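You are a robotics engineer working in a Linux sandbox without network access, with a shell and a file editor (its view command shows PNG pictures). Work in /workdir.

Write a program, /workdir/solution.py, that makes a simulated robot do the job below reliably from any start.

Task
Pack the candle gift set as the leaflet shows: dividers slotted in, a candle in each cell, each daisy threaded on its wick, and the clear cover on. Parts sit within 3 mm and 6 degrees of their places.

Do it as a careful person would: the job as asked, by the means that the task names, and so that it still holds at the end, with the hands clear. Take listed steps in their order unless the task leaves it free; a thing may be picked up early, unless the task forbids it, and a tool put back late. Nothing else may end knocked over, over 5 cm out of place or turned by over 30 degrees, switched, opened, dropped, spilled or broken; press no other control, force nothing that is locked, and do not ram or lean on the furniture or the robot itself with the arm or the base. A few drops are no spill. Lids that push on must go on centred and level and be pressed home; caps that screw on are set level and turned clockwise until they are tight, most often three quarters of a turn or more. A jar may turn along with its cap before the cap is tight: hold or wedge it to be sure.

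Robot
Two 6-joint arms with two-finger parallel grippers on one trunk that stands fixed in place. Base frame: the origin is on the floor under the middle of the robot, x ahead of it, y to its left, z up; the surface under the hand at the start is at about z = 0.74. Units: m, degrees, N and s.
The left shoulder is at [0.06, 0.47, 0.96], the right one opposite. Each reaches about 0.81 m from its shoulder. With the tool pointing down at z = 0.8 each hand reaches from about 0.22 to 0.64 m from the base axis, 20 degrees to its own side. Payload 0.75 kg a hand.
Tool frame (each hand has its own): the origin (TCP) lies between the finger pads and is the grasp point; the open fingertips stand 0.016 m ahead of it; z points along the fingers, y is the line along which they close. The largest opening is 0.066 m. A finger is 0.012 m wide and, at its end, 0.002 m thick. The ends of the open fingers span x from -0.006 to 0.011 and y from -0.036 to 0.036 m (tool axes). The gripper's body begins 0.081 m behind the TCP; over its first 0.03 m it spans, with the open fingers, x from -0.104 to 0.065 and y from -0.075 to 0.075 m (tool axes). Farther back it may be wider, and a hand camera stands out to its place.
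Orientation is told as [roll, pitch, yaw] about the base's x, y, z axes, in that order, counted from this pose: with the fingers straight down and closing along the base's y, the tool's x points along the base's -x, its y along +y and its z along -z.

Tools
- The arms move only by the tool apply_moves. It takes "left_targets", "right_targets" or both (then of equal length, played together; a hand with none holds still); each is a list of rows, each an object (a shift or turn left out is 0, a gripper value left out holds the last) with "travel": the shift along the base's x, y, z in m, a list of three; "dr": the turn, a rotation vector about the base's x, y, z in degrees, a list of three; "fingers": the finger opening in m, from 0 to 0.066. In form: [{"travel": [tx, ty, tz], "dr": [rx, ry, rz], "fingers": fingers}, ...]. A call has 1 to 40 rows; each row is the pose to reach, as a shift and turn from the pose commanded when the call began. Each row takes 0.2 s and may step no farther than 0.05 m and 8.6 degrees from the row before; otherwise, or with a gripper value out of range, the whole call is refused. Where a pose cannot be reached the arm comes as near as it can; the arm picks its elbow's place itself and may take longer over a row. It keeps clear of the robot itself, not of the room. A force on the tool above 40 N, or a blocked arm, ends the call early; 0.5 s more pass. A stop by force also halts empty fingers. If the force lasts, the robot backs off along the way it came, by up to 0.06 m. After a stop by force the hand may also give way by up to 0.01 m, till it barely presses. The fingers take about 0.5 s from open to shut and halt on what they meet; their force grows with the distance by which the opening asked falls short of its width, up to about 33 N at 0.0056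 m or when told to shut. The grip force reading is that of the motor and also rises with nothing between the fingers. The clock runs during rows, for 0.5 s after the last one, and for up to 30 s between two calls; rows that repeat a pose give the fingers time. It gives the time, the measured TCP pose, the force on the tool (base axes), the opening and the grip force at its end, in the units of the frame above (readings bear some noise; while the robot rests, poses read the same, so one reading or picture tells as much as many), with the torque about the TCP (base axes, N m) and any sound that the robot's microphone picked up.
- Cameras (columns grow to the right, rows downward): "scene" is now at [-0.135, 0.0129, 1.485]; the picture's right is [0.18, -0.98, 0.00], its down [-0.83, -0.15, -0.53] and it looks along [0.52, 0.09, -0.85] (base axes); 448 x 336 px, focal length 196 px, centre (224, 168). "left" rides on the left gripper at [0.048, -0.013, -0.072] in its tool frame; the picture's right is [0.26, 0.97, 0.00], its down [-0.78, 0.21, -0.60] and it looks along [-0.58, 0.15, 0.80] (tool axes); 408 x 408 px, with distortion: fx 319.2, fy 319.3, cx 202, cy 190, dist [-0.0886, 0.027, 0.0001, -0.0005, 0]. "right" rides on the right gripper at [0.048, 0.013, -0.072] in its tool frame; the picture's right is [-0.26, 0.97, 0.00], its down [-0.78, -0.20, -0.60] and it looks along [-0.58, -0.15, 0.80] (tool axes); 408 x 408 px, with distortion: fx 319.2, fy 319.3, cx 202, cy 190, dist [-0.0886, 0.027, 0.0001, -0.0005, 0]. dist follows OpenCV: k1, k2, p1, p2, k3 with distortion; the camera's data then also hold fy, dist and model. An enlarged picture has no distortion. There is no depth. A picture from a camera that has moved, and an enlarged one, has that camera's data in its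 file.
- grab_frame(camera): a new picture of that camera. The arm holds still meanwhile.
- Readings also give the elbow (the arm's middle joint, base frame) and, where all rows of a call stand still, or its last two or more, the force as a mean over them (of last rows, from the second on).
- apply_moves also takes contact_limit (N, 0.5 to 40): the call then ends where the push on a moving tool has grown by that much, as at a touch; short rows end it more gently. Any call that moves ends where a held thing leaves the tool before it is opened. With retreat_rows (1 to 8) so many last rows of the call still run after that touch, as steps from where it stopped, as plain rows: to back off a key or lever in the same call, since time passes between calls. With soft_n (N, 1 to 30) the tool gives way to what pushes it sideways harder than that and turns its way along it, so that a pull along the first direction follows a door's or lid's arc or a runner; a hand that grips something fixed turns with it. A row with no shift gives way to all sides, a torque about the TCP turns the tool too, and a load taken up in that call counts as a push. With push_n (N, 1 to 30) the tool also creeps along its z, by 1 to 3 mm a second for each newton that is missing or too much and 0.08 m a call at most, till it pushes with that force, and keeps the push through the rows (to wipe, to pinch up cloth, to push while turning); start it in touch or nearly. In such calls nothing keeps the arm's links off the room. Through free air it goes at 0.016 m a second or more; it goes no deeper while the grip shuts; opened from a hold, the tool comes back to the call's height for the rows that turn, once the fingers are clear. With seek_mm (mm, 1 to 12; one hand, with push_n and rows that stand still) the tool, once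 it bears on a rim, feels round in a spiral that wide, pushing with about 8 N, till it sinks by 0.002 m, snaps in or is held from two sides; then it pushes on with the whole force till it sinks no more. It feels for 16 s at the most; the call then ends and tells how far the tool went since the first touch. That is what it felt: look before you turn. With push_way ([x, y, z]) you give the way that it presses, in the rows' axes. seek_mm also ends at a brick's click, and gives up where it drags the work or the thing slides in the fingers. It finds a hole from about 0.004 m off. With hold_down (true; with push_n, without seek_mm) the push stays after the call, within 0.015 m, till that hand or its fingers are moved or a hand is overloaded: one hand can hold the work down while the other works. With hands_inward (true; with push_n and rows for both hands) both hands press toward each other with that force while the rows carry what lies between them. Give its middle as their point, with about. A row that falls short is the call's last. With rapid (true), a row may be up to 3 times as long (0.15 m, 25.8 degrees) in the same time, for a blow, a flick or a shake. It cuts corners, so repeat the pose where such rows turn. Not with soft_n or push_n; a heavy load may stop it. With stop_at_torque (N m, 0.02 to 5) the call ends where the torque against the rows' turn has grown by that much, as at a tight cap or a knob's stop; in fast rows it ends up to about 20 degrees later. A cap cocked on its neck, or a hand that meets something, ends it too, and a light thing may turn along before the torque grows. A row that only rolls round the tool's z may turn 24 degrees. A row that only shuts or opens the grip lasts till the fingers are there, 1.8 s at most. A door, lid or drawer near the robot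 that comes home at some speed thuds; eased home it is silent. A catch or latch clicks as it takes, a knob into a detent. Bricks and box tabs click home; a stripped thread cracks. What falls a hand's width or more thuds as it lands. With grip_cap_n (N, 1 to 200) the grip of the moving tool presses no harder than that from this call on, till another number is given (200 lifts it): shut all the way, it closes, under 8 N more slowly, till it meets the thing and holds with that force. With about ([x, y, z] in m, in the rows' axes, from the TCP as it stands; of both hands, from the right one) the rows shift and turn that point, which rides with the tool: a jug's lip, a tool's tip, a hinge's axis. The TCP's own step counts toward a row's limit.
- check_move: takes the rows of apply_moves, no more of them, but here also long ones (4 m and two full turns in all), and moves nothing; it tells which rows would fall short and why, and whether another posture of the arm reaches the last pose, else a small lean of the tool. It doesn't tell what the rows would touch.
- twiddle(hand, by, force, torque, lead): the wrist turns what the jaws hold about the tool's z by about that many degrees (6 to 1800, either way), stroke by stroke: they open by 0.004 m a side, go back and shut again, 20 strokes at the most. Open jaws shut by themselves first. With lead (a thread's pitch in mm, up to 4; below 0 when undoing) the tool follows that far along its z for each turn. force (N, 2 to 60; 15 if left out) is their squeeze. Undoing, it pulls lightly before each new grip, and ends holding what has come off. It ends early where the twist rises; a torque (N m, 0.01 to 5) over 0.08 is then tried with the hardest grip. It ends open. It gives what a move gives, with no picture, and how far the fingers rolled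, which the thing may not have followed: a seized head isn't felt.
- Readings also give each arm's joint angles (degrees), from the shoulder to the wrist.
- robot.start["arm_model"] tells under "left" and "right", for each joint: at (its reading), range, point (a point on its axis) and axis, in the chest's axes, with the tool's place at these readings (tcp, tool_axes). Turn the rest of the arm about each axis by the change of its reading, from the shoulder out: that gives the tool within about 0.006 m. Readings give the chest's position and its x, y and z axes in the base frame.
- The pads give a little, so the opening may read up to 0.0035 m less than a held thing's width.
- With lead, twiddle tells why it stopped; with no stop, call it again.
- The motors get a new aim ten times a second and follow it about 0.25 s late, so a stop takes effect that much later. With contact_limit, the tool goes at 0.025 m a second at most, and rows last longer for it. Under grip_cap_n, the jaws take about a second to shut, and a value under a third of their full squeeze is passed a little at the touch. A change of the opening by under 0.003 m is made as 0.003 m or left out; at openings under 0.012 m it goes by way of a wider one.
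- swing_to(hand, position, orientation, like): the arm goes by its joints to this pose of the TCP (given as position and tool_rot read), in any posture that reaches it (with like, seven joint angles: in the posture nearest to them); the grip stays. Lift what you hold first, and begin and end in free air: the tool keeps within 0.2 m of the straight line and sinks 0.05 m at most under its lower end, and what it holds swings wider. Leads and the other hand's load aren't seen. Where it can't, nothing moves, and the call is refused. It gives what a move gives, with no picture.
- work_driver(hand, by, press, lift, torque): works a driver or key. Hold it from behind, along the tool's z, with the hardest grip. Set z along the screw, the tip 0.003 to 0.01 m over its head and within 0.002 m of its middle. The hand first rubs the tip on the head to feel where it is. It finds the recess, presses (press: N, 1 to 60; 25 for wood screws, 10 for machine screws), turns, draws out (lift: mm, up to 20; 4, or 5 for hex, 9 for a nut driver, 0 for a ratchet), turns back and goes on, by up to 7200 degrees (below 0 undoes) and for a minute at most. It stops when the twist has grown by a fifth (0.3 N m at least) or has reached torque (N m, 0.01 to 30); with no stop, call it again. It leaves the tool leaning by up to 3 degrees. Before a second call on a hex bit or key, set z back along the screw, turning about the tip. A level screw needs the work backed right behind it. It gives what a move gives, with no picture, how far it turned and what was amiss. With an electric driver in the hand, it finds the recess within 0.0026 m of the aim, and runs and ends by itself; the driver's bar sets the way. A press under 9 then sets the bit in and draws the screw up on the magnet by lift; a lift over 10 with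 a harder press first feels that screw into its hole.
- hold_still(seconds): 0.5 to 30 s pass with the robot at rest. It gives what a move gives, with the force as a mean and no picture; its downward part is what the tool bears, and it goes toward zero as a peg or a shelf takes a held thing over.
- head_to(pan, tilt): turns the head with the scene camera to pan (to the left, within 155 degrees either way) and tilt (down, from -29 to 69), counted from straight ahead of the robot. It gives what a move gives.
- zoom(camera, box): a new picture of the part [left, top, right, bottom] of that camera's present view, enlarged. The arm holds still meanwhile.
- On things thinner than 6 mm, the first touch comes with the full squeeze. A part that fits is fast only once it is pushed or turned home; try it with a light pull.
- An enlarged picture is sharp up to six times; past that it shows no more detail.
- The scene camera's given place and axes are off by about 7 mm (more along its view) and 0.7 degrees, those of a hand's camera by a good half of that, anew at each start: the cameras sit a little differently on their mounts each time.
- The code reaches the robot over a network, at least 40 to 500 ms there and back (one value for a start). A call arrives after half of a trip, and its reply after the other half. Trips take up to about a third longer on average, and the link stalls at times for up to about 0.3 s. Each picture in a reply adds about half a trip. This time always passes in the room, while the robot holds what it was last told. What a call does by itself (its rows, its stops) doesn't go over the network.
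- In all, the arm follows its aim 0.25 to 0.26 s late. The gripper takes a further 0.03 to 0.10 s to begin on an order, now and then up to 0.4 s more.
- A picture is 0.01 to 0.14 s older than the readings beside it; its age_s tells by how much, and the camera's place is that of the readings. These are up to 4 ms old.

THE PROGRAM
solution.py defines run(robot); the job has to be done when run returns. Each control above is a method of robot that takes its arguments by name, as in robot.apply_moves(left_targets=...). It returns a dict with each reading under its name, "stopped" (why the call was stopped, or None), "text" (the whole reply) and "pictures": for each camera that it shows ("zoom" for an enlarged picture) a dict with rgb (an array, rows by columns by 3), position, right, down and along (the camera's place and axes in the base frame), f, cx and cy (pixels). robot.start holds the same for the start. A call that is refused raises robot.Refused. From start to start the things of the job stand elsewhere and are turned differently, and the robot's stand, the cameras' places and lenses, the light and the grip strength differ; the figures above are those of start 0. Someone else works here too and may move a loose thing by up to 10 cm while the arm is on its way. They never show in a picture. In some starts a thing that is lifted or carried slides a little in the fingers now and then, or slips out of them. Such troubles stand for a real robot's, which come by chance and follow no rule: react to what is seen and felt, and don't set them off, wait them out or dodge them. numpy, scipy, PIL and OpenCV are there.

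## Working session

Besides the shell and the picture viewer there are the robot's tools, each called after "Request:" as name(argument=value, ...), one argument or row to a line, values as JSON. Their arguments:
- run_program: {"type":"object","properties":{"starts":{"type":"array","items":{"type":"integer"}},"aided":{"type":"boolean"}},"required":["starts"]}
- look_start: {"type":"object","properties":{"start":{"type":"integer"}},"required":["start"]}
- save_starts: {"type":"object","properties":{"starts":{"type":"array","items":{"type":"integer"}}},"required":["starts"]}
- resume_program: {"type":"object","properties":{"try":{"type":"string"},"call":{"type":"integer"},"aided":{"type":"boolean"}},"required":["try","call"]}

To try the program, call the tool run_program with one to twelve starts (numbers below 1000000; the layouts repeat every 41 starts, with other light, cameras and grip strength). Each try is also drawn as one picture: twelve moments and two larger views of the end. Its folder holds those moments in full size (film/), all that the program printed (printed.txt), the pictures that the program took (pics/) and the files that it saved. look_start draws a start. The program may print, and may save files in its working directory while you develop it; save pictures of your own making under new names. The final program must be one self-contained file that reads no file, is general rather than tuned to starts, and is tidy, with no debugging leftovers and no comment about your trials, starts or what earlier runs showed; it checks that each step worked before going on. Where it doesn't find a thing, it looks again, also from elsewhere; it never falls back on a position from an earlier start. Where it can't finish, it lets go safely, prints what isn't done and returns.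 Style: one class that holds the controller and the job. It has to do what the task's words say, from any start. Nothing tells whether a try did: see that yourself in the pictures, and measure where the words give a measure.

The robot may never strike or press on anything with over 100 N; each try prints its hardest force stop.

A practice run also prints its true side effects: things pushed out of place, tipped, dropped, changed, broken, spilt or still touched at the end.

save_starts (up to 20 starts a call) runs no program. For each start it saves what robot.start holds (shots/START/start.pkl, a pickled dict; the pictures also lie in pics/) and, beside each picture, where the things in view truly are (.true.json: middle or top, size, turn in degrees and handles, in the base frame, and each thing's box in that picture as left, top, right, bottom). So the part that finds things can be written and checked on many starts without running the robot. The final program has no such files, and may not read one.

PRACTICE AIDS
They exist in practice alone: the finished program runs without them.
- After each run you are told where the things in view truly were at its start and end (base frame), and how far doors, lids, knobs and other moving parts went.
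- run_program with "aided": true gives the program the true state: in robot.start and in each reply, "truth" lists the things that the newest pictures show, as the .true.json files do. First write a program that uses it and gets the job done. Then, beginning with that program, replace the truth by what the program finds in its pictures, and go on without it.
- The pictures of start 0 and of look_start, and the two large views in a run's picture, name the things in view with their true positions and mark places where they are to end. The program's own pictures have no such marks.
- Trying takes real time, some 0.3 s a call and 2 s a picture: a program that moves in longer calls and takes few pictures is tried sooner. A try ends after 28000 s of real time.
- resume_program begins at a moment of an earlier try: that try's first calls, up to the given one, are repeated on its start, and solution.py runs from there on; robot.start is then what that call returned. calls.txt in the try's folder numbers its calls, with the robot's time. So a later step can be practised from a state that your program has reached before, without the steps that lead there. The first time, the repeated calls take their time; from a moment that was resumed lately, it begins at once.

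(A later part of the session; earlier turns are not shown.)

```bash
cd /workdir && cat src/d_room.py src/e_motion.py
```

```text
# ---------------------------------------------------------------------------- room to move

def spaced(half, gap):
    return np.linspace(-half, half, int(2 * half / gap) + 2)


def frame_points(half_x, half_y, heights, gap):
    return np.vstack([lattice((-half_x, half_x), spaced(half_y, gap), heights),
                      lattice(spaced(half_x, gap), (-half_y, half_y), heights)])


def grasps(points, leans, bearing=90):
    """Poses, in a thing's frame, of a tool that has its fingertips at one of some points."""
    return [pose(point - leaning(bearing, lean) @ (0.002 + 0.006 * np.sin(np.radians(lean)), 0, TIP), leaning(bearing, lean))
            for point, lean in product(np.array(points, float), leans)]


ROUND = np.arange(0, 360, 30)
LEANS = (0, 8, 15, 22, 28, 35, -10, -20)
# For each kind of thing: points on its surface; the middle and radius of what is looked at; its grasps and the
# turns that leave it the same; the opening to come with, those that hold it, the one that frees it, and the force;
# the heights above its place at which it is looked at, lined up and let go, and the tolerance of the lining up.
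KINDS = {
    "long divider": Bag(
        cloud=lattice((-0.0015, 0.0015), spaced(0.123, 0.008), (0, CARD)), middle=CARD / 2 * UP, radius=None,
        grasps=grasps([(0, 0.022, 0.022)], LEANS), spins=(0, 180),
        opening=0.02, widths=(0.0007, 0.005), loose=0.012, force=200,
        hover=0.04, gate=0.027, release=0.011, tolerance=0.0005),
    "short divider": Bag(
        cloud=lattice((-0.0015, 0.0015), spaced(0.061, 0.008), (0, CARD)), middle=CARD / 2 * UP, radius=None,
        grasps=grasps([(0, -0.03, 0.022), (0, 0.024, 0.022)], LEANS), spins=(0, 180),
        opening=0.02, widths=(0.0007, 0.005), loose=0.012, force=200,
        hover=0.05, gate=0.037, release=0.014, tolerance=0.0005),
    "candle": Bag(
        cloud=np.vstack([circle(0.013, 0, ROUND[::2]), circle(0.0195, 0.021, ROUND), circle(0.021, 0.04, ROUND),
                         circle(0.0227, 0.055, ROUND), WICK * UP]), middle=0.045 * UP, radius=0.04,
        grasps=grasps([0.038 * UP], LEANS + (45, 60, 75, 90, 110)), spins=range(0, 360, 15),
        opening=0.06, widths=(0.034, 0.048), loose=0.051, force=200,
        hover=0.045, gate=0.007, release=0.0, tolerance=0.001),
    "daisy": Bag(
        cloud=np.vstack([circle(0.013, 0, ROUND), circle(0.0135, 0.007, ROUND), 0.009 * UP]), middle=0.008 * UP,
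        radius=0.022, grasps=grasps([0.001 * UP], LEANS + (-30,)), spins=range(0, 360, 15),
        opening=0.038, widths=(0.02, 0.031), loose=0.032, force=15,
        hover=0.04, gate=0.025, release=0.008, tolerance=0.0005),
    "cover": Bag(
        cloud=np.vstack([frame_points(0.069, 0.131, (0, 0.04, LID), 0.015), lattice(0, spaced(0.038, 0.015), 0.101),
                         lattice(spaced(0.05, 0.025), spaced(0.11, 0.025), LID)]), middle=LID * UP, radius=None,
        grasps=grasps([0.085 * UP], LEANS), spins=(0, 180),
        opening=0.05, widths=(0.014, 0.026), loose=0.032, force=200,
        hover=0.085, gate=0.028, release=-0.003, tolerance=0.001),
}
TRAY_POINTS = frame_points(0.0645, 0.1265, WALL, 0.008)
STAND_POINTS = np.vstack([lattice((low[0], high[0]), (low[1], high[1]), high[2]) for low, high, _ in stand_boxes()])
LEAFLET = carry(pose((0.125, 0, TABLE - BOARD), turn((0, 29, 0))), lattice(0, spaced(0.28, 0.025), 0.15 + spaced(0.15, 0.025)))


def lying(bearing, tilt=80, spin=0):
    """The pose of a candle that has fallen toward a compass bearing, with its middle over the origin."""
    axes = turn((0, 0, bearing)) @ turn((0, tilt, 0)) @ turn((0, 0, spin))
    return pose(0.0123 * np.sin(np.radians(tilt)) * UP - 0.035 * axes[:, 2] * (1, 1, 0), axes)


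# What the table is searched for, in this order: a kind of thing, the colours to try, the poses in which it may
# rest, the step of the search, the match that earns a closer look, and the share of its edges that has to agree.
SEARCHES = [
    ("cover", ["ribbon"], [level(0, 0, 0, yaw) for yaw in range(0, 180, 10)], 0.008, 0.3, 0.4),
    ("candle", ["ivory", "lilac"], [level(0, 0, 0, yaw) for yaw in (0, 30)], 0.0025, 0.18, 0.6),
    ("daisy", ["pink", "orange"], [level(0, 0, 0)], 0.002, 0.3, 0.6),
    ("candle", ["ivory"], [lying(bearing, 80, 3 * bearing) for bearing in range(0, 360, 10)]
     + [lying(bearing, tilt, 3 * bearing) for bearing in range(-40, 50, 10) for tilt in (45, 62)], 0.0025, 0.3, 0.5),
]


def matching(place, thing):
    """A place, turned to lie nearest to a thing in a way that leaves the thing the same."""
    spins = KINDS[thing.kind].spins
    if len(spins) > 2:
        return untwisted(place, thing.pose)
    return max((twisted(place, spin) for spin in spins), key=lambda each: each[:3, 0] @ thing.pose[:3, 0])


def clearance(tool, opening, points, load=None, graze=0.0):
    """The least room round the gripper and the thing that it carries; the fingertips may go `graze` lower."""
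    tips = carry(tool, lattice((-0.003, 0.007), (-opening / 2, opening / 2), TIP))
    lowest = min(tips[:, 2].min() + graze, carry(tool, HULL)[:, 2].min())
    gaps = [gripper_gap(carry(inv(tool), points), opening).min(), lowest - BOARD]
    if load:
        cloud, place = KINDS[load.kind].cloud, tool @ load.in_hand
        local = carry(inv(place), points)
        outside = np.maximum(np.maximum(cloud.min(0) - local, local - cloud.max(0)), 0)
        gaps += [norm(outside, axis=1).min(), carry(place, cloud)[:, 2].min() - BOARD]
    return min(gaps)


def raised(arm, tool, height):
    """The tool lifted to a height, and drawn toward the shoulder as far as its reach demands."""
    tool = shifted(tool, max(height - tool[2, 3], 0) * UP)
    wrist = wrist_of(arm, tool)[0]
    excess = norm(wrist[:2]) - np.sqrt((REACH - 0.006) ** 2 - wrist[2] ** 2)
    return shifted(tool, -max(excess, 0) * unit(wrist * (1, 1, 0)))


def best_pose(arm, tools, opening, points, rise, strict=True):
    """Of some tool poses, the one with most room and the easiest posture from which the arm can also rise.

    A strict choice leaves something to spare, as a thing never sits in the fingers quite as planned.
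    """
    rated, (spare, least) = [], (0.008, 0.0) if strict else (0.001, -0.003)
    for tool in tools:
        wrist, roll = wrist_of(arm, shifted(tool, rise * UP))
        if norm(wrist) < REACH - spare:
            aside = abs(unit(np.cross(UP, wrist)) @ tool[:3, 2])
            room = min(clearance(tool, opening, points, graze=0.02), 0.008)
            failures = sum(norm((tool - failure) * (1, 1, 1, 15)) < 0.5 for failure in arm.failures)
            rated.append(Bag(tool=tool, room=room, merit=room - 1.5e-5 * abs(roll) - 0.004 * aside - 0.002 * failures))
    for option in sorted(rated, key=lambda option: -option.merit):
        if option.room > least and all(workable(arm, joints_for(arm, shifted(option.tool, up * UP))) for up in (0, rise)):
            return option
    return None


MOVES, TRIES = 70, 6    # the most moves of things in all, and the most failures on the way to one place

# The leaflet: the cells from the far right to the near left, with each one's candle and daisy.
CELLS = [(1, -3, "lilac", None), (-1, -3, "ivory", "orange"), (1, -1, "ivory", "pink"), (-1, -1, "ivory", "teal"),
         (1, 1, "ivory", "teal"), (-1, 1, "ivory", "pink"), (1, 3, "ivory", "orange"), (-1, 3, "lilac", None)]


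def list_goals():
    """What is to go where in the tray, in the leaflet's order."""
    def goal(kind, colour, place, base=None):
        return Bag(kind=kind, colour=colour, place=place, base=base, thing=None, tries=0)

    dividers = [goal("short divider" if k else "long divider", "card", slot) for k, slot in enumerate(SLOTS)]
    candles = [goal("candle", wax, level(x * PITCH / 2, y * PITCH / 2, FLOOR)) for x, y, wax, _ in CELLS]
    daisies = [goal("daisy", cell[3], shifted(base.place, WAX * UP), base) for cell, base in zip(CELLS, candles) if cell[3]]
    return dividers + candles + daisies + [goal("cover", "ribbon", level(0, 0, FLOOR))]


# ---------------------------------------------------------------------------- the job

class CandlePacker:
    """Controls the two arms and the cameras, and packs the set with them."""

    def __init__(self, robot):
        self.robot = robot
        self.left, self.right = self.arms = [make_arm(robot.start, hand) for hand in ("left", "right")]
        for arm in self.arms:
            self.read(arm, robot.start)
        self.head, self.head_error = None, np.eye(4)
        self.board = self.tray = None
        self.things, self.goals, self.moves = [], list_goals(), 0

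    # ------------------------------------------------------------------------ moving

    def read(self, arm, reply):
        arm.joints = np.array(reply[arm.hand + "_joint angles"])[JOINTS]
        arm.opening = reply[arm.hand + "_opening"]
        self.note(arm, read_pose(reply, arm.hand))

    def note(self, arm, reading):
        joints = inverse(arm, reading, arm.joints)
        arm.joints = arm.joints if joints is None else joints
        arm.tool = true_tool(arm, arm.joints)
        if arm.held:
            arm.held.pose = arm.tool @ arm.held.in_hand

    def send(self, arm, commands, fingers=None, **options):
        """Play commanded poses, and tell whether the arm got through them."""
        poses = [arm.command]
        for command in commands:
            step = step_between(poses[-1], command)
            parts = int(max(norm(step[:3]) / 0.048, norm(step[3:]) / 8.3)) + 1
            poses += [stepped(poses[-1], step * (k + 1) / parts) for k in range(parts)]
        grip = {} if fingers is None else {"fingers": float(fingers)}
        for first in range(1, len(poses), 40):
            part = np.array(poses[first:first + 40])
            turns = Rotation.from_matrix(part[:, :3, :3] @ arm.command[:3, :3].T).as_rotvec(degrees=True)
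            rows = [dict(travel=shift.tolist(), dr=spin.tolist(), **grip)
                    for shift, spin in zip(part[:, :3, 3] - arm.command[:3, 3], turns)]
            reply = self.robot.apply_moves(**{arm.hand + "_targets": rows}, **options)
            self.read(arm, reply)
            arm.command = part[-1]
            if reply["stopped"] or "out of reach" in reply["text"]:
                self.swing(arm, forward(arm, arm.joints + motor_lead(arm, arm.joints, 0))[0])
                return False
        return True

    def swing(self, arm, command):
        """Go to a pose by the joints. This makes the commanded pose known, as it isn't after a move cut short."""
        angles = Rotation.from_matrix(command[:3, :3] @ DOWN).as_euler("xyz", degrees=True)
        arm.command = command
        for _ in range(3):
            reply = self.robot.swing_to(hand=arm.hand, position=command[:3, 3].tolist(), orientation=angles.tolist(),
                                        like=np.insert(arm.joints, 2, 0).tolist())
            self.read(arm, reply)
            if not reply["stopped"]:
                return

    def follow(self, arm, legs, pace=0.045, fingers=None):
        """Run through lists of postures, easing into each one's end and leading the soft joints."""
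        commands = []
        for leg in legs:
            tools = [forward(arm, joints)[0] for joints in leg]
            steps = np.array([step_between(a, b) for a, b in zip(tools, tools[1:])])
            effort = np.r_[0, np.cumsum(np.maximum(norm(steps[:, :3], axis=1) / pace, norm(steps[:, 3:], axis=1) / 8))]
            speeds = np.r_[0.35, np.ones(max(int(effort[-1]), 1)), 0.5, 0.15]
            share = np.r_[0, np.cumsum(speeds)] / speeds.sum()
            postures = np.stack([np.interp(share * effort[-1], effort, column) for column in leg.T], 1)
            ways = np.tanh(np.diff(postures, axis=0) / np.diff(share)[:, None] / 0.08)
            commands += [forward(arm, q + motor_lead(arm, q, way))[0] for q, way in zip(postures[1:], ways)]
        return self.send(arm, commands, fingers)

    def straight(self, arm, tool, pace=0.02, fingers=None):
        leg = line(arm, arm.joints, tool)
        return leg is not None and self.follow(arm, [leg], pace, fingers)

    def approach(self, arm, tool, point, tolerance):
        """Come down to a pose so that a point of the tool arrives within a tolerance of its place.

        The joints stick in small moves, so a miss is mended by a new run-up that is aimed off by part of it.
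        """
        out = unit((tool[:3, 3] - arm.shoulder) * (1, 1, 0))
        across, aim, miss = np.cross(UP, out), shifted(tool, 0.0006 * (out + UP)), np.ones(3)
        for lap in range(8):
            if lap and abs(miss @ across) < tolerance:
                goal, run_up = shifted(aim, (arm.tool - aim)[:3, 3] @ across * across), 0.016 * UP
            else:
                goal, run_up = aim, 0.016 * UP + 0.003 * across
            high = line(arm, arm.joints, shifted(goal, run_up))
            low = None if high is None else line(arm, high[-1], goal)
            if low is None or not self.follow(arm, [high, low], 0.02):
                return False
            miss = carry(tool, point) - carry(arm.tool, point)
            self.trace("miss", np.array([out, across, UP]) @ miss, tool[:3, :3] @ step_between(tool, arm.tool)[3:])
            if max(abs(miss @ out), abs(miss @ across)) < tolerance * (1 + 0.1 * lap):
                return True
            aim = shifted(aim, miss / (1.5 + lap))
        return False

    def sink(self, arm, depth, pace=0.006):
        """Go on straight down from an approach, with the first joint's motor left slack."""
        wrists = [carry(tool, (0, 0, -WRIST)) - arm.shoulder for tool in (arm.command, forward(arm, arm.joints)[0])]
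        across = unit(np.cross(UP, wrists[1]))
        start = shifted(arm.command, -(wrists[0] @ across) * across)
        return self.send(arm, [shifted(start, -fall * UP) for fall in np.linspace(0, depth, int(depth / pace) + 2)[1:]])

    def grip(self, arm, opening, **options):
        self.send(arm, [arm.command] * 2, opening, **options)

    def rest_pose(self, arm):
        """Out of the way, with the hand's camera looking across the board."""
        return pose((0.33, arm.shoulder[1], 1.1), turn((0, 0, -74 * np.sign(arm.shoulder[1]))) @ DOWN)

    def other(self, arm):
        return self.right if arm is self.left else self.left

    def obstacles(self, *spared):
        loose = [thing for thing in self.things if not any(thing is other for other in spared)]
        return np.vstack([carry(self.board, STAND_POINTS), carry(self.board, LEAFLET), carry(self.tray, TRAY_POINTS)]
                         + [carry(thing.pose, KINDS[thing.kind].cloud) for thing in loose])

    def travel(self, arm, tool, fingers=None):
        """Go to a pose through free air, passing as high as the things on the way demand."""
        points, opening = self.obstacles(arm.held), max(arm.opening, fingers or 0)
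        goal, routes = joints_for(arm, tool), []
        for height in np.arange(min(arm.tool[2, 3], tool[2, 3]), 1.12, 0.02) if goal is not None else ():
            rise, fall = (line(arm, joints, raised(arm, end, height)) for joints, end in ((arm.joints, arm.tool), (goal, tool)))
            if rise is None or fall is None:
                continue
            cross = np.linspace(rise[-1], fall[-1], int(np.abs(rise[-1] - fall[-1]).max() / 2) + 2)
            room = min(clearance(true_tool(arm, joints), opening, points, arm.held) for joints in cross)
            routes.append((room, [leg for leg in (rise, cross, fall[::-1]) if np.ptp(leg, axis=0).max() > 0.5]))
            if room > 0.018:
                break
        if not routes:
            return False
        return self.follow(arm, max(routes, key=lambda route: route[0])[1] or [np.array([arm.joints, goal])], fingers=fingers)

    def park(self, arm):
        for _ in range(2):
            if norm((arm.tool - self.rest_pose(arm))[:3, 3]) > 0.05:
                self.travel(arm, self.rest_pose(arm), None if arm.held else WIDE)
                self.swing(arm, arm.command)

    # ------------------------------------------------------------------------ looking

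    def picture(self, camera, view, middle, radius):
        """The camera's whole picture, or the part of its view within a radius of a point."""
        size = np.array(view.free.shape[::-1], float)
        scale = np.clip(2 * radius / pixel_size(view, middle) / size[0], 1 / 6, 1) if radius else 1
        if scale > 0.85:
            return self.robot.grab_frame(camera=camera)["pictures"][camera]
        corner = np.clip(project(view, middle) - scale * size / 2, 0, (1 - scale) * size)
        return self.robot.zoom(camera=camera, box=np.r_[corner, corner + scale * size].tolist())["pictures"]["zoom"]

    def look(self, arm, middle=None, radius=None):
        arm.lens.pose = arm.tool @ arm.mount
        picture = self.picture(arm.hand, arm.lens, middle, radius)
        self.note(arm, camera_pose(picture) @ inv(arm.stated_mount))
        view = make_view(picture, arm.tool @ arm.mount)
        hide_fingers(view, arm.tool, arm.opening)
        return view

    def overlook(self, middle=None, radius=None):
        picture = self.picture("scene", self.head, middle, radius)
        return make_view(picture, self.head_error @ camera_pose(picture))

    def aim(self, arm, middle, axes, distance, room=0.02):
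        """A pose with these axes from which the hand's camera sees a point, farther off if need be."""
        points, inward = self.obstacles(arm.held), unit((arm.shoulder - middle) * (1, 1, 0))
        for back, aside in sorted(product(np.arange(0, 0.16, 0.02), repeat=2), key=lambda more: more[0] + 1.5 * more[1]):
            camera = middle - (distance + back) * axes @ unit(np.array([-0.5, 0, 0.87])) + aside * inward
            tool = pose(camera - axes @ arm.mount[:3, 3], axes)
            if (aside < 0.4 * (distance + back) and norm(wrist_of(arm, tool)[0]) < REACH
                    and clearance(tool, WIDE, points) > room and workable(arm, joints_for(arm, tool))):
                return tool
        return None

    # ------------------------------------------------------------------------ getting ready

    def find_board(self):
        """Find the board with the tray and the dividers on it, and correct the head camera's pose by it."""
        self.robot.head_to(pan=6, tilt=48)
        picture = self.robot.grab_frame(camera="scene")["pictures"]["scene"]
        self.head = make_view(picture, camera_pose(picture))
        middle, shifts = level(0.48, 0.12, BOARD), lattice(spaced(0.15, 0.005), spaced(0.35, 0.005), 0)
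        model, spread = box_model(tray_boxes() + board_boxes(range(4)), TABLE_TOP), np.array([0.012] * 3 + [0.8, 0.8, 1.5])
        scores = sweep(self.overlook(middle[:3, 3], 0.6), model, middle, shifts, 0.004, 500)
        for _ in range(4):
            place = shifted(middle, shifts[scores.argmax()])
            scores[norm(shifts - shifts[scores.argmax()], axis=1) < 0.03] = -1
            views = [self.overlook(carry(place, (-0.06, 0, 0)), radius) for radius in (0.45, 0.23)]
            found = fit(views, model, hunt(views[:1], model, place, spread, (0.012, 0.006, 0.003, 0.002)), spread,
                        (0.006, 0.004, 0.003, 0.002), place)
            self.trace("board", views[0], model, place, found)
            if found.share > 0.5:
                self.board = self.tray = level(*found.pose[:2, 3], BOARD)
                self.head_error = self.board @ inv(found.pose)
                self.head.pose = self.head_error @ self.head.pose
                return
        raise RuntimeError("the work board was not found")

    def learn_camera(self, arm):
        """Find how the hand's camera sits, by the fingers that it sees."""
        view, model = self.look(arm), finger_model(arm.opening)
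        view.pose, view.free = arm.stated_mount, np.ones_like(view.free)
        spread = np.array([0.003] * 3 + [0.4] * 3)
        found = fit([view], model, hunt([view], model, np.eye(4), spread, (0.003, 0.0015, 0.0007)), spread,
                    (0.0015, 0.0007, 0.0005), np.eye(4), grain=0)
        if found.share > 0.6:
            arm.mount = inv(found.pose) @ arm.stated_mount
        return found.share > 0.6

    def learn_arm(self, arm):
        """Look at the board from many sides and find how the arm differs from its readings."""
        model, sightings = box_model(tray_boxes() + board_boxes(range(4)), TABLE_TOP), []
        toward = np.sign(arm.shoulder[1])
        for x, y, swing, lean, roll, distance in STUDIES:
            middle = carry(self.board, (x, y if toward > 0 else -0.13 - 0.5 * y, 0))
            tool = self.aim(arm, middle, leaning(heading(middle - arm.shoulder) + swing * toward, lean, roll * toward), distance, 0.045)
            if tool is None or not self.travel(arm, tool):
                continue
            if not sightings:
                self.learn_camera(arm)
            view = self.look(arm)
            spread = seen_slopes(arm, arm.joints, self.board)[1] @ arm.spread
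            spread = np.linalg.cholesky(spread @ spread.T + np.diag(np.square([0.001] * 3 + [0.25] * 3)))
            found = fit([view], model, hunt([view], model, self.board, spread, (0.008, 0.004, 0.002, 0.001, 0.0007)),
                        spread, (0.003, 0.0015, 0.001), self.board)
            if found.share > 0.45:
                sightings.append(Bag(joints=arm.joints, seen=inv(view.pose) @ found.pose, sharpness=found.sharpness))
                calibrate(arm, sightings, self.board)
                arm.tool = true_tool(arm, arm.joints)
            self.trace("study", arm, view, model, found, sightings)
        if len(sightings) < 4:
            raise RuntimeError(f"the {arm.hand} hand's camera could not find the board")
```

```bash
cd /workdir && cat src/f_find.py
```

```text
    # ------------------------------------------------------------------------ finding things

    def ground(self, points):
        """The height of the tray's floor, the board or the table; it slopes where a thing rests on the board's edge."""
        beyond = np.maximum(np.abs(carry(inv(self.board), points)[..., :2] + (0.06, 0)) - (0.159, 0.399), 0)
        within = (np.abs(carry(inv(self.tray), points)[..., :2]) < (PITCH, 2 * PITCH)).all(-1)
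        return np.interp(norm(beyond, axis=-1), (0, 0.0125), (BOARD, TABLE)) + FLOOR * within

    def slope(self, point):
        rise = np.subtract(*(self.ground(point + way * np.eye(3)) for way in (0.001, -0.001))) / 0.002
        return turn(np.degrees(np.arctan(np.cross(rise, UP))))

    def place_of(self, goal):
        return stepped(goal.base.thing.pose, (0, 0, WAX, 0, 0, 0)) if goal.base else self.tray @ goal.place

    def packed(self, thing):
        return any(goal.thing is thing for goal in self.goals)

    def near(self, place, kind, reach):
        """The things of a kind whose middles lie within reach of where one at this place would have it."""
        return [thing for thing in self.things
                if thing.kind == kind and norm(carry(thing.pose - place, KINDS[kind].middle)) < reach]

    def lacking(self, kind, colour=None):
        """How many things of a kind, or of a kind and colour, are not accounted for."""
        wanted, known = ([each for each in group if each.kind == kind and colour in (None, each.colour)]
                         for group in (self.goals, self.things))
        return len(wanted) - len(known)

    def masked(self, view):
        """The view without what the things hide; slotted dividers count as tray, and the cover is clear."""
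        view = copied(view)
        for thing in self.things:
            if not (thing.colour == "card" and self.packed(thing)):
                for solid in ribbon_prisms() if thing.kind == "cover" else [KINDS[thing.kind].cloud]:
                    hide_points(view, carry(thing.pose, solid.reshape(-1, 3)))
        return view

    def model(self, thing, packed=False):
        return screened(model_of(thing.kind, thing.colour, packed), fitted_tray(self.slots()), self.tray)

    def locate(self, views, thing, doubt, least=0.45, shown=0.2, packed=False):
        """Find a resting thing within about `doubt` of where it was thought to be.

        A share `least` of its edges that nothing hides has to agree, and a share `shown` of all.
        """
        kind, model = KINDS[thing.kind], self.model(thing, packed)
        middle, tilt = carry(thing.pose, kind.middle), 0.2
        if thing.kind == "cover":
            tilt = 2.5
        elif not packed and (tilt_of(thing.pose) > 3 or np.ptp(self.ground(middle + circle(0.005, 0, ROUND))) > 0):
            tilt = 1500 * doubt
        spread = leeway(thing.pose, kind.middle, (doubt, doubt, doubt * 0.8 if tilt > 1 else 0.0008),
                        (tilt, tilt, 300 * doubt + tilt), 20 * (thing.kind == "candle"))
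        found = find(views, model, thing.pose, spread, min(doubt, 0.004))
        for view in views: self.trace("locate", view, model, thing.pose, found, thing.kind, thing.colour, view is not views[0])
        if found.share < least or found.count <= shown * len(model(views[0], found.pose)[0]):
            return False
        thing.pose = found.pose
        return True

    def watch(self, arm):
        """Views of an arm's work from the head and from the resting hand, each set right by the tray."""
        middle, views = carry(self.tray, 0.04 * UP), []
        for view in self.overlook(middle, 0.17), self.look(self.other(arm), (middle + arm.tool[:3, 3]) / 2, 0.13):
            hide_arms(view)
            for doubt in (0.01, 0.002):
                found = find([self.masked(view)], self.tray_edges(), self.tray, doubt * np.repeat((1, 70), 3), doubt / 2 + 0.002)
                view.pose = self.tray @ inv(found.pose) @ view.pose
            self.trace("watch", view, found.share)
            views += [view] * (found.share > 0.5)
        return views

    def locate_held(self, arm, views):
        """Find how the held thing sits in the fingers, even if it has slid in them."""
        thing = arm.held
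        start, pivot = thing.pose, carry(inv(thing.in_hand), (0.002, 0, 0.01))
        model, fits = self.model(thing), []
        for doubt in (0.0015, 0.005):
            spread = leeway(start, pivot, (doubt, 0.0003, doubt), (200 * doubt, 1200 * doubt, 200 * doubt),
                            10 * (thing.kind == "candle"), arm.tool[:3, :3])
            fits.append(find(views, model, start, spread, 0.002 + 0.2 * doubt))
        found = fits[1] if fits[1].share > fits[0].share + 0.08 else fits[0]
        for view in views: self.trace("held" + "w" * (found is fits[1]), view, model, start, found, thing.kind, thing.colour, view is not views[0])
        if found.share > 0.4:
            thing.pose, thing.in_hand = found.pose, inv(arm.tool) @ found.pose
        return found.share > 0.4

    def slots(self):
        return tuple(k for k, goal in enumerate(self.goals[:4]) if goal.thing)

    def tray_edges(self):
        return tray_model(self.slots())

    def locate_tray(self, view, doubt=0.002):
        """Find the tray, and move what is packed along with it."""
        start = level(*self.tray[:2, 3], BOARD, heading(self.tray[:, 0]))
        pivot = np.clip(carry(inv(start), view.pose[:3, 3] + 0.12 * view.pose[:3, 2]), -0.1, 0.1) * (doubt < 0.01)
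        spread = leeway(start, pivot, (doubt, doubt, 0.0008), (0.2, 0.2, 300 * doubt))
        view = self.masked(view) if doubt < 0.01 else view
        found = find([view], self.tray_edges(), start, spread, max(doubt / 4, 0.003))
        self.trace("tray", view, self.tray_edges(), start, found)
        if found.share < 0.45 or found.count < 25:
            return False
        for thing in filter(self.packed, self.things):
            thing.pose = found.pose @ inv(self.tray) @ thing.pose
        self.tray = found.pose
        return True

    def sweep_table(self, views, kind, models, rests, step):
        """Spots on the table, the view that shows each one best, and how well a thing matches in each resting pose."""
        grid = lattice(np.arange(-0.28, 0.2, step), np.arange(-0.62, 0.62, step), 0)
        spots = carry(self.board, grid[(grid[:, 0] < 0.15) | (np.abs(grid[:, 1]) > 0.28)])
        spots[:, 2] = self.ground(spots)
        middles = spots + carry(rests[0], KINDS[kind].middle)[2] * UP
        owners = np.argmin([off_centre(view, middles) for view in views], axis=0)
        scores, fallen = np.zeros((len(rests), len(spots))), tilt_of(rests[0]) > 10
        for k, view in enumerate(map(self.masked, views)):
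            if fallen:
                hide_edges(view, box_model(board_boxes(()), TABLE_TOP), self.board)
                hide_edges(view, self.tray_edges(), self.tray)
            busy = cv2.GaussianBlur(norm(view.grain, axis=2) * view.free, (0, 0), 0.015 / pixel_size(view, self.board[:3, 3]))
            own = (owners == k) & (sample(busy, project(view, middles)) > (0.22 if fallen else 0.1))
            for model, (r, rest) in product(models, enumerate(rests)) if own.any() else ():
                centre = spots[own].mean(0)
                scores[r, own] = np.maximum(scores[r, own], sweep(view, model, shifted(rest, centre), spots[own] - centre, step / 2))
        return spots, owners, scores

    def search(self, views, kind, colours, rests, step, match, least):
        """Add the missing things of a kind that the views show in one of some resting poses."""
        spots, owners, scores = self.sweep_table(views, kind, [model_of(kind, colour) for colour in colours], rests, step)
        misses = 0
        while misses < 15 and scores.max() > match and self.lacking(kind):
            r, k = np.unravel_index(scores.argmax(), scores.shape)
            view, place = self.masked(views[owners[k]]), shifted(rests[r], spots[k])
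            thing = Bag(kind=kind, colour=colours[0], pose=place)
            if kind == "daisy":
                thing.pose, thing.colour = pose(spots[k], self.slope(spots[k])), colour_seen(view, kind, place)
            self.trace("try", kind, scores.max().round(2), grid_of(self.board, spots[k]), tilt_of(place))
            taken = self.locate([view], thing, step, least, 0.75 * least)
            if taken and kind != "cover":
                thing.colour = colour_seen(view, kind, thing.pose)
            if taken and self.lacking(kind, thing.colour):
                self.things.append(thing)
            alike = taken | (np.array(rests)[:, :3, 2] @ place[:3, 2] > 0.9)
            scores[np.ix_(alike, norm(spots - spots[k], axis=1) < (0.02 if taken else 3 * step))] = 0
            misses += not taken

    def search_all(self, views):
        views = [copied(view) for view in views]
        for view in views:
            hide_points(view, carry(self.board, LEAFLET[LEAFLET[:, 2] > 0.03]))
        for entry in SEARCHES:
            if self.lacking(entry[0]):
                self.search(views, *entry)

    def find_tray(self):
        """Find the tray from the head, with the arms out of the way, and give the view of it."""
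        for arm in self.arms:
            self.park(arm)
        for _ in range(3):
            view = self.overlook(carry(self.tray, 0.03 * UP), 0.18)
            if self.locate_tray(view, 0.003):
                return view
            self.locate_tray(self.overlook(self.tray[:3, 3], 0.32), 0.05)
        raise RuntimeError("the tray was not found")

    def misplacement(self, goal, thing, views):
        """How far from its place a thing is found to sit; infinite if it isn't seen there."""
        before, place, views = thing.pose, matching(self.place_of(goal), thing), [copied(view) for view in views]
        for view, daisy in product(views, self.things):
            if (thing.kind, daisy.kind) == ("candle", "daisy"):
                hide_points(view, carry(daisy.pose, KINDS["daisy"].cloud))
        thing.pose = place
        if not self.locate(views, thing, 0.002, packed=True):
            thing.pose = before
            return np.inf
        return norm((thing.pose - place)[:3, 3] * (1, 1, 0.7))

    def inspect(self, view):
        """Keep the packed things that are still seen; those that seem to have shifted no longer count as packed."""
        kept = []
        for goal in self.goals:
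            if goal.thing:
                checked = goal.kind == "candle" or goal.base and goal.base.thing
                miss = self.misplacement(goal, goal.thing, [view]) if checked else 0
                kept += [goal.thing] if np.isfinite(miss) else []
                if miss > 0.0028:
                    self.trace("inspect", goal.kind, goal.colour, round(miss * 1e3, 1))
                    goal.thing = None
        return kept

    def survey(self):
        """Check what is packed, and find the rest: where it was, anywhere on the table, or with the hands' cameras."""
        view = self.find_tray()
        known = self.things + [Bag(kind=goal.kind, colour="card", pose=self.board @ stand) for goal, stand in zip(self.goals, STANDS)]
        self.things = self.inspect(view)
        middles = carry(self.board, lattice((-0.14, 0.04), spaced(0.435, 0.3), 0.02))
        for arm in (None, *self.arms):
            if len(self.things) == len(self.goals):
                break
            views = [self.look(arm, middle, 0.2) if arm else self.overlook(middle, 0.2) for middle in middles]
            for thing in sorted(known, key=lambda thing: thing.pose[0, 3]):
                if self.lacking(thing.kind, thing.colour) and not self.near(thing.pose, thing.kind, 0.01):
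                    view = self.masked(min(views, key=lambda view: off_centre(view, thing.pose[:3, 3])))
                    self.things += [thing] * self.locate([view], thing, 0.002, 0.55, 0.3)
            self.search_all(views)
        self.trace("surveyed")
```

```bash
cd /workdir && cat src/g_job.py; cat dev/base.py dev/full.py
```

```text
    # ------------------------------------------------------------------------ picking up

    def put_pose(self, arm, thing, grasp, end, strict=True):
        kind = KINDS[thing.kind]
        tools = [twisted(shifted(end, max(kind.release, 0) * UP), spin) @ grasp for spin in kind.spins]
        return best_pose(arm, tools, kind.loose, self.obstacles(thing), kind.hover, strict)

    def plan(self, arms, thing, start, end):
        """The best arm and grasp to take a thing from one pose to another; flat grasps are for fallen things."""
        kind, points, plans = KINDS[thing.kind], self.obstacles(thing), []
        for arm, grasp in product(arms, kind.grasps):
            put = (tilt_of(grasp) > 130 or tilt_of(start) > 10) and self.put_pose(arm, thing, grasp, end)
            pick = put and best_pose(arm, [twisted(start, spin) @ grasp for spin in kind.spins], kind.opening, points, 0.045)
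            if pick:
                plans.append(Bag(arm=arm, thing=thing, grasp=inv(start) @ pick.tool, end=end, tools=[pick.tool, put.tool],
                                 merit=pick.merit + put.merit - 4e-5 * (180 - tilt_of(grasp))))
        return max(plans, key=lambda plan: plan.merit, default=None)

    def free_spots(self, thing, arms):
        """Free places on the board that the arms reach, the best first and well apart."""
        spots = carry(self.board, lattice(np.arange(-0.195, 0.07, 0.015), np.arange(-0.375, 0.38, 0.015), 0))
        room = norm(spots[:, None, :2] - self.obstacles(thing)[:, :2], axis=2).min(1)
        ranges = np.array([norm(spots - arm.shoulder, axis=1) for arm in arms])
        merit = np.minimum(room, 0.045) - 0.3 * np.abs(ranges - np.clip(ranges, 0.5, 0.6)).sum(0) - 0.01 * ranges.max(0)
        chosen = []
        for k in np.argsort(-merit):
            if room[k] > 0.028 and self.ground(spots[k]) == BOARD and all(norm(spots[k] - spot) > 0.03 for spot in chosen):
                chosen.append(spots[k])
        return [pose(spot) for spot in chosen[:8]]

    def relay(self, thing, end):
        """A plan to set a thing down within reach of its place, or else upright, or else so that it can be stood up."""
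        fetchers = sorted(self.arms, key=lambda arm: norm(thing.pose[:3, 3] - arm.shoulder))
        placer = min(self.arms, key=lambda arm: norm(end[:3, 3] - arm.shoulder))
        for fetcher in fetchers if thing.kind in ("candle", "daisy") else ():
            for spot in self.free_spots(thing, (fetcher, placer)):
                plan = self.plan([fetcher], thing, thing.pose, spot)
                if plan and self.plan([placer], thing, spot, end):
                    return plan
            spots = self.free_spots(thing, [fetcher]) if tilt_of(thing.pose) > 10 else []
            for spot in spots:
                if plan := self.plan([fetcher], thing, thing.pose, spot):
                    return plan
            for spot, swing in product(spots[:3], (0, 30, -30, 60, -60)) if thing.kind == "candle" else ():
                rest = shifted(lying(heading(fetcher.shoulder - spot[:3, 3]) + swing), spot[:3, 3])
                plan = self.plan([fetcher], thing, thing.pose, rest)
                if plan and self.plan([fetcher], thing, rest, spot):
                    return plan
        return None

    def holds(self, arm):
        """Whether the hand still holds its thing; one that has slipped out is forgotten."""
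        if arm.held and not KINDS[arm.held.kind].widths[0] < arm.opening < KINDS[arm.held.kind].widths[1]:
            self.trace("LOST", arm, arm.tool)
            arm.held = None
        return arm.held is not None

    def withdraw(self, arm, opening):
        self.grip(arm, opening)
        self.straight(arm, shifted(arm.tool, 0.02 * UP))
        self.straight(arm, raised(arm, stepped(arm.tool, (0, 0, -0.03, 0, 0, 0)), 0), fingers=WIDE)

    def size_up(self, plan):
        """Look at a thing from just short of the grasp; gives the plan for it as it truly lies, or None."""
        arm, thing, kind = plan.arm, plan.thing, KINDS[plan.thing.kind]
        self.park(self.other(arm))
        for _ in range(3):
            before, middle = thing.pose, carry(thing.pose, kind.middle)
            if not (plan and self.travel(arm, raised(arm, stepped(before @ plan.grasp, (0, 0, -0.05, 0, 0, 0)), 0), WIDE)):
                break
            if not (self.locate([self.look(arm, middle, kind.radius)], thing, 0.005) or self.locate([self.look(arm)], thing, 0.015)):
                break
            thing.pose = untwisted(thing.pose, before) if len(kind.spins) > 2 else thing.pose
            if norm(carry(thing.pose, kind.middle) - middle) < 0.006 and norm(step_between(before, thing.pose)[3:]) < 8:
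                return plan
            plan = self.plan([arm], thing, thing.pose, plan.end)
        return None

    def pick(self, plan):
        """Take a thing and lift it."""
        arm, thing, kind = plan.arm, plan.thing, KINDS[plan.thing.kind]
        tool = thing.pose @ plan.grasp
        arrived = self.straight(arm, tool, 0.012, kind.opening) and norm((arm.tool - tool)[:3, 3]) < 0.007
        self.trace("at grasp", arm, tool)
        if arrived:
            self.grip(arm, 0, grip_cap_n=kind.force)
            self.trace("gripped", arm, tool)
            thing.in_hand, thing.source, arm.held = inv(arm.tool) @ thing.pose, thing.pose, thing
            thing.in_hand[1, 3] -= carry(thing.in_hand, plan.grasp[:3, 3])[1]
        if not self.holds(arm):
            self.withdraw(arm, kind.opening)
            return False
        self.straight(arm, shifted(arm.tool, 0.03 * UP))
        self.trace("lifted", arm, shifted(tool, 0.03 * UP))
        return self.holds(arm)

    # ------------------------------------------------------------------------ putting down

    def sight(self, arm, end, goal):
        """Bring the held thing over its place, and look at both."""
        thing, kind = arm.held, KINDS[arm.held.kind]
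        put = self.put_pose(arm, thing, inv(thing.in_hand), end, False)
        if put is None:
            return False
        hover = shifted(put.tool, kind.hover * UP)
        if goal and goal.base:      # the wick has to show beside the daisy
            hover = raised(arm, shifted(put.tool, end[:3, 3] - carry(put.tool, (0.018, 0, 0.068))), 0)
        if not (self.travel(arm, hover) and self.holds(arm)):
            return False
        self.trace("hover", arm, hover)
        view = self.look(arm)
        if goal is None:
            self.locate_held(arm, [view])
            return True
        if not goal.base:
            seen = self.locate_tray(view) or thing.kind == "cover"      # the cover dims what lies under it
            return seen and self.locate_held(arm, [view] + self.side_views(arm, goal))
        if not self.locate_held(arm, [view]):
            return False
        self.locate_tray(view)
        return self.misplacement(goal.base, goal.base.thing, [view]) < 0.006

    def side_views(self, arm, goal):
        """The hand's own camera sees too little of a divider or of the cover."""
        return self.watch(arm) if goal and goal.colour in ("card", "ribbon") else []

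    def line_up(self, arm, end, goal):
        """Hold the thing just above its place, and look whether it is truly there."""
        thing, kind = arm.held, KINDS[arm.held.kind]
        tolerance = kind.tolerance if goal or thing.colour == "card" else 0.003
        for _ in range(4):
            gate = shifted(matching(end, thing), kind.gate * UP)
            if not (self.approach(arm, gate @ inv(thing.in_hand), thing.in_hand[:3, 3], tolerance) and self.holds(arm)):
                return False
            self.trace("gate", arm, gate @ inv(thing.in_hand))
            self.locate_held(arm, [self.look(arm)] + self.side_views(arm, goal))
            miss = step_between(gate, thing.pose)
            self.trace("lined", (miss * [1e3, 1e3, 1e3, 1, 1, 1]).round(1))
            if np.abs(miss[:2]).max() < tolerance + 0.0007 and norm(miss[3:5]) < 2.5:
                return True
        return False

    def deliver(self, arm, end, goal=None):
        """Put the held thing in its goal, or down on the board, and tell whether it was let go."""
        thing, kind = arm.held, KINDS[arm.held.kind]
        if not self.sight(arm, end, goal):
            return False
        end, release = (self.place_of(goal), kind.release) if goal else (end, min(kind.release, 0))
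        if not self.line_up(arm, end, goal):
            return False
        self.sink(arm, (thing.pose - end)[2, 3] - release)
        if not self.holds(arm):
            return False
        self.trace("sunk", arm, shifted(arm.tool, (end - thing.pose)[:3, 3]))
        if views := self.side_views(arm, goal):
            self.locate_held(arm, [self.look(arm)] + views)
        proud = (carry(thing.pose, kind.cloud) - carry(matching(end, thing), kind.cloud))[:, 2].max()
        self.trace("seated", (step_between(matching(end, thing), thing.pose) * [1e3, 1e3, 1e3, 1, 1, 1]).round(1))
        if proud > max(release, 0) + 0.0045:
            self.straight(arm, shifted(arm.tool, kind.hover * UP))
            return False
        arm.held = None
        self.withdraw(arm, kind.loose)
        return True

    def put_back(self, arm):
        """Set the held thing down where it was taken from: by sight, or else by the arm's readings alone."""
        if self.holds(arm) and not self.deliver(arm, arm.held.source) and self.holds(arm):
            thing, kind = arm.held, KINDS[arm.held.kind]
            tool = thing.source @ inv(thing.in_hand)
            self.travel(arm, shifted(tool, 0.03 * UP))
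            self.straight(arm, tool, 0.008)
            arm.held = None
            self.withdraw(arm, kind.loose)

    def confirm(self, arm, goal, thing):
        """Look at a thing in its place, and count it as packed if it sits well there."""
        view = self.look(arm)
        self.locate_tray(view)
        if goal.base:
            thing.pose = matching(self.place_of(goal), thing)
            self.misplacement(goal.base, goal.base.thing, [view])
        miss = self.misplacement(goal, thing, [view] + self.side_views(arm, goal))
        self.trace("confirm", round(miss * 1e3, 1), (step_between(matching(self.place_of(goal), thing), thing.pose) * [1e3, 1e3, 1e3, 1, 1, 1]).round(1))
        if miss < (0.0019 if goal.kind == "candle" and goal.tries < 2 else 0.0025):
            goal.thing = thing
        return goal.thing is thing

    # ------------------------------------------------------------------------ the whole job

    def choose(self, goal):
        """A plan that takes a thing to a goal or to a spot from which it can get there, or that clears the place."""
        end = self.place_of(goal)
        things = [thing for thing in self.near(end, goal.kind, 0.04) if not self.packed(thing)] or [
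            thing for thing in self.things if (thing.kind, thing.colour) == (goal.kind, goal.colour) and not self.packed(thing)]
        things.sort(key=lambda thing: (tilt_of(thing.pose) > 10, norm((thing.pose - end)[:3, 3])))
        shift = goal.tries // 2 % max(len(things), 1)
        for thing in things[shift:] + things[:shift]:
            if plan := thing.colour == goal.colour and self.plan(self.arms, thing, thing.pose, end):
                return plan, True
            if plan := self.relay(thing, end):
                return plan, False
        return None, False

    def carry_out(self, plan, goal):
        """Take a thing to its goal or, without one, to the plan's spot, and tell whether that worked."""
        arm, thing = plan.arm, plan.thing
        self.trace("plan", thing.kind, thing.colour, arm.hand, "direct" if goal else "relay", grid_of(self.board, thing.pose[:3, 3]), round(tilt_of(thing.pose)))
        if not (plan := self.size_up(plan)):
            return False
        if goal and norm((thing.pose - plan.end)[:3, 3]) < 0.004 and self.confirm(arm, goal, thing):
            return True
        if not self.pick(plan):
            return False
        for attempt in range(4):
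            if self.deliver(arm, self.place_of(goal) if goal else plan.end, goal):
                return not goal or self.confirm(arm, goal, thing)
            if not self.holds(arm):
                return False
            if attempt == 1:
                self.find_tray()
        self.put_back(arm)
        return False

    def pack(self, kinds):
        """Bring all things of some kinds to their places, in the leaflet's order."""
        self.survey()
        while goals := [goal for goal in self.goals if goal.kind in kinds and not goal.thing]:
            goal = min((goal for goal in goals if goal.kind == goals[0].kind), key=lambda goal: goal.tries)
            self.moves += 1
            if goal.tries >= TRIES or self.moves > MOVES:
                raise RuntimeError(f"a {goal.kind} could not be brought to its place")
            self.trace("move")
            plan, direct = self.choose(goal)
            if not (plan and self.carry_out(plan, goal if direct else None)):
                self.trace("FAILED", goal.kind, goal.colour, goal.tries)
                goal.tries += 1
                if plan:
                    plan.arm.failures += plan.tools
                self.survey()

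    def run(self):
        try:
            for arm in self.arms:
                self.swing(arm, self.rest_pose(arm))
            self.find_board()
            for arm in self.arms:
                self.learn_arm(arm)
                self.park(arm)
            for stage in range(2, len(KINDS) + 1):
                self.pack(list(KINDS)[:stage])
        except (RuntimeError, self.robot.Refused) as trouble:
            print("Stopped:", trouble)
        for arm in self.arms if self.board is not None else ():
            self.put_back(arm)
            self.park(arm)
        undone = [f"{goal.colour} {goal.kind}" for goal in self.goals if not goal.thing]
        print("Not packed: " + ", ".join(undone)[:60] if undone else "The gift set is packed.")


def run(robot):
    CandlePacker(robot).run()
import pickle,time
LOG=open('log.txt','w')
def say(*a,**k): print(*a,file=LOG,flush=True)
np.set_printoptions(precision=2,suppress=True,linewidth=220)
MM=np.array([1e3,1e3,1e3,1,1,1])
STATE=None
class Spy:
    def __init__(s,robot):
        s.r=robot;s.start=robot.start;s.Refused=robot.Refused;s.calls=0;s.last=None;s.pic=None;s.truth=robot.start.get('truth');s.t=0
    def __getattr__(s,name):
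        f=getattr(s.r,name)
        def call(**k):
            r=f(**k);s.calls+=1;s.last=r;s.t=r.get('time_s',s.t)
            if r.get('pictures'): s.pic=list(r['pictures'].values())[-1]
            if r.get('truth'): s.truth=r['truth']
            if 'out of reach' in r.get('text',''): say('   SHORT call',s.calls,[l[:260] for l in r['text'].splitlines() if 'out of reach' in l])
            if r.get('stopped'): say('   STOP call',s.calls,r['stopped'],'|',[(k,v) for k,v in r.items() if 'opening' in k or 'sound' in k or 'grip' in k])
            return r
        return call
class Dev(CandlePacker):
    n=0;tag=''
    def __init__(s,robot):
        if STATE:
            import zlib,base64
            s.__dict__.update(pickle.loads(zlib.decompress(base64.b64decode(STATE))));s.robot=Spy(robot);s.robot.calls=s.__dict__.get('call',0)
        else: super().__init__(Spy(robot))
    def checkpoint(s):
        s.call=s.robot.calls
        for v in [s.head]+[a.lens for a in s.arms]: v.rgb=v.tone=v.slopes=v.grain=None;v.free=v.free.astype(np.uint8)
        pickle.dump({k:v for k,v in s.__dict__.items() if k!='robot'},open(f'state{s.call:04d}.pk','wb'))
    def keep(s,view,arm=None):
        d=dict(picture=s.robot.pic,pose=view.pose,free=view.free.astype(bool),truth=s.robot.truth,call=s.robot.calls,board=s.board,tray=s.tray,tag=s.tag)
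        if arm: d.update(tool=arm.tool,joints=arm.joints,opening=arm.opening,mount=arm.mount,hand=arm.hand)
        view.name=f'{s.n:03d}';pickle.dump(d,open(f'v{s.n:03d}_{arm.hand if arm else "scene"}{s.tag}.pkl','wb'));s.n+=1;return view
    def look(s,arm,*a,**k): return s.keep(super().look(arm,*a,**k),arm)
    def overlook(s,*a,**k): return s.keep(super().overlook(*a,**k))
    quiet=False
    def survey(s):
        s.quiet=True;t=time.process_time();super().survey();s.quiet=False;say('  survey cpu %.0f'%(time.process_time()-t))
    def trace(s,what,*a):
        if what=='try' and s.quiet: s.tried=a;return
        if what=='move': s.checkpoint();say('--- c%d t%.0f'%(s.robot.calls,s.robot.t))
        elif what=='surveyed':
            say(' surveyed t%.0f'%s.robot.t,*['%s.%s%s%s'%(t.kind[:2],t.colour[:2],tuple(grid_of(s.board,t.pose[:3,3])[:2].astype(int).tolist()),'T%d'%tilt_of(t.pose) if tilt_of(t.pose)>5 else '') for t in s.things if not s.packed(t)],'lack',s.lacking('candle'),s.lacking('daisy'),s.lacking('cover'))
        elif what=='watch':
            if a[1]<.7: say('  watch',a[0].name,a[1])
        elif what=='study':
            arm,view,model,found,sightings=a
            if VERBOSE>1: say(view.name,arm.hand,step_between(s.board,found.pose)*MM,'share %.2f'%found.share,found.count,np.array([x.strain for x in sightings]).round(),flush=True)
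        elif what=='miss': say('     miss',a[0]*1e3,a[1],flush=True)
        elif isinstance(a[0],Bag) and hasattr(a[0],'hand'):
            arm,tool=a;w=arm.hand+'_';l=s.robot.last
            say(f'  c{s.robot.calls} t{s.robot.t:.0f} {arm.hand} {what}',(arm.tool-tool)[:3,3]*1e3,tool[:3,:3]@step_between(tool,arm.tool)[3:],'lean %.0f'%(180-tilt_of(tool)),'open %.1f'%(arm.opening*1e3),l.get(w+'grip_force'),l.get(w+'wrist_force'),flush=True)
        elif isinstance(a[0],Bag) and hasattr(a[0],'rgb'):
            view,model,start,found=a[:4]
            if not (len(a)>6 and a[6]) and not (s.quiet and what=='locate'): say(f'  v{view.name} {what} %.2f'%found.share,found.count,(found.pose-start)[:3,3]*1e3,start[:3,:3]@step_between(start,found.pose)[3:],flush=True)
            s.m=getattr(s,'m',0)+1;pickle.dump(dict(what=what,view=view.name,start=start,found=found.pose,share=found.share,free=np.packbits(view.free>0.5),more=a[4:],tried=getattr(s,'tried',0)),open(f'g{s.m:03d}_v{view.name}_{what}.pkl','wb'));cv2.imwrite(f'f{s.m:03d}_v{view.name}_{what}.jpg',draw(view,model,found.pose),[cv2.IMWRITE_JPEG_QUALITY,92])
        else: say(' ',what,*a,flush=True)
VERBOSE=1
def draw(v,model,T):
    im=(v.rgb*(0.7+0.3*v.free[...,None])).astype(np.uint8)
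    p,px,n,ch=usable_edges(v,model,T)
    if len(p):
        off=edge_offsets(v,px,n,ch,max(2,0.0004/pixel_size(v,T[:3,3])))
        for a,o in zip(px,off): cv2.circle(im,(int(a[0]*16),int(a[1]*16)),12,(0,255,0) if abs(o)<max(.7,.00024/pixel_size(v,T[:3,3])) else (255,0,0),-1,cv2.LINE_AA,4)
    return np.ascontiguousarray((im[::-1,::-1] if len(im)==408 else im)[...,::-1])
KIND=lambda n:'candle' if 'candle' in n else 'daisy' if 'daisy' in n else 'cover' if 'cover' in n else n
def grid_of(board,p): return (carry(inv(board),p)*1e3).round()

def final_truth(s):
    if not s.robot.start.get('truth'): return
    T={};s.look(s.left);s.look(s.right)
    for y in (-.07,.07):
        s.overlook(carry(s.tray,(0,y,.04)),.09)
        for t in s.robot.truth or []: T[(t['name'],tuple(t['centre']))]=t
    pickle.dump(list(T.values()),open('final.pk','wb'))
def run(robot):
    s=Dev(robot);t=time.process_time()
    try: s.run()
    except Exception:
        import traceback;say(traceback.format_exc());print(traceback.format_exc()[-600:])
    say('END t%.0f'%s.robot.t);print('t%.0f cpu %.0f'%(s.robot.t,time.process_time()-t),'tries',[g.tries for g in s.goals]);final_truth(s)
```

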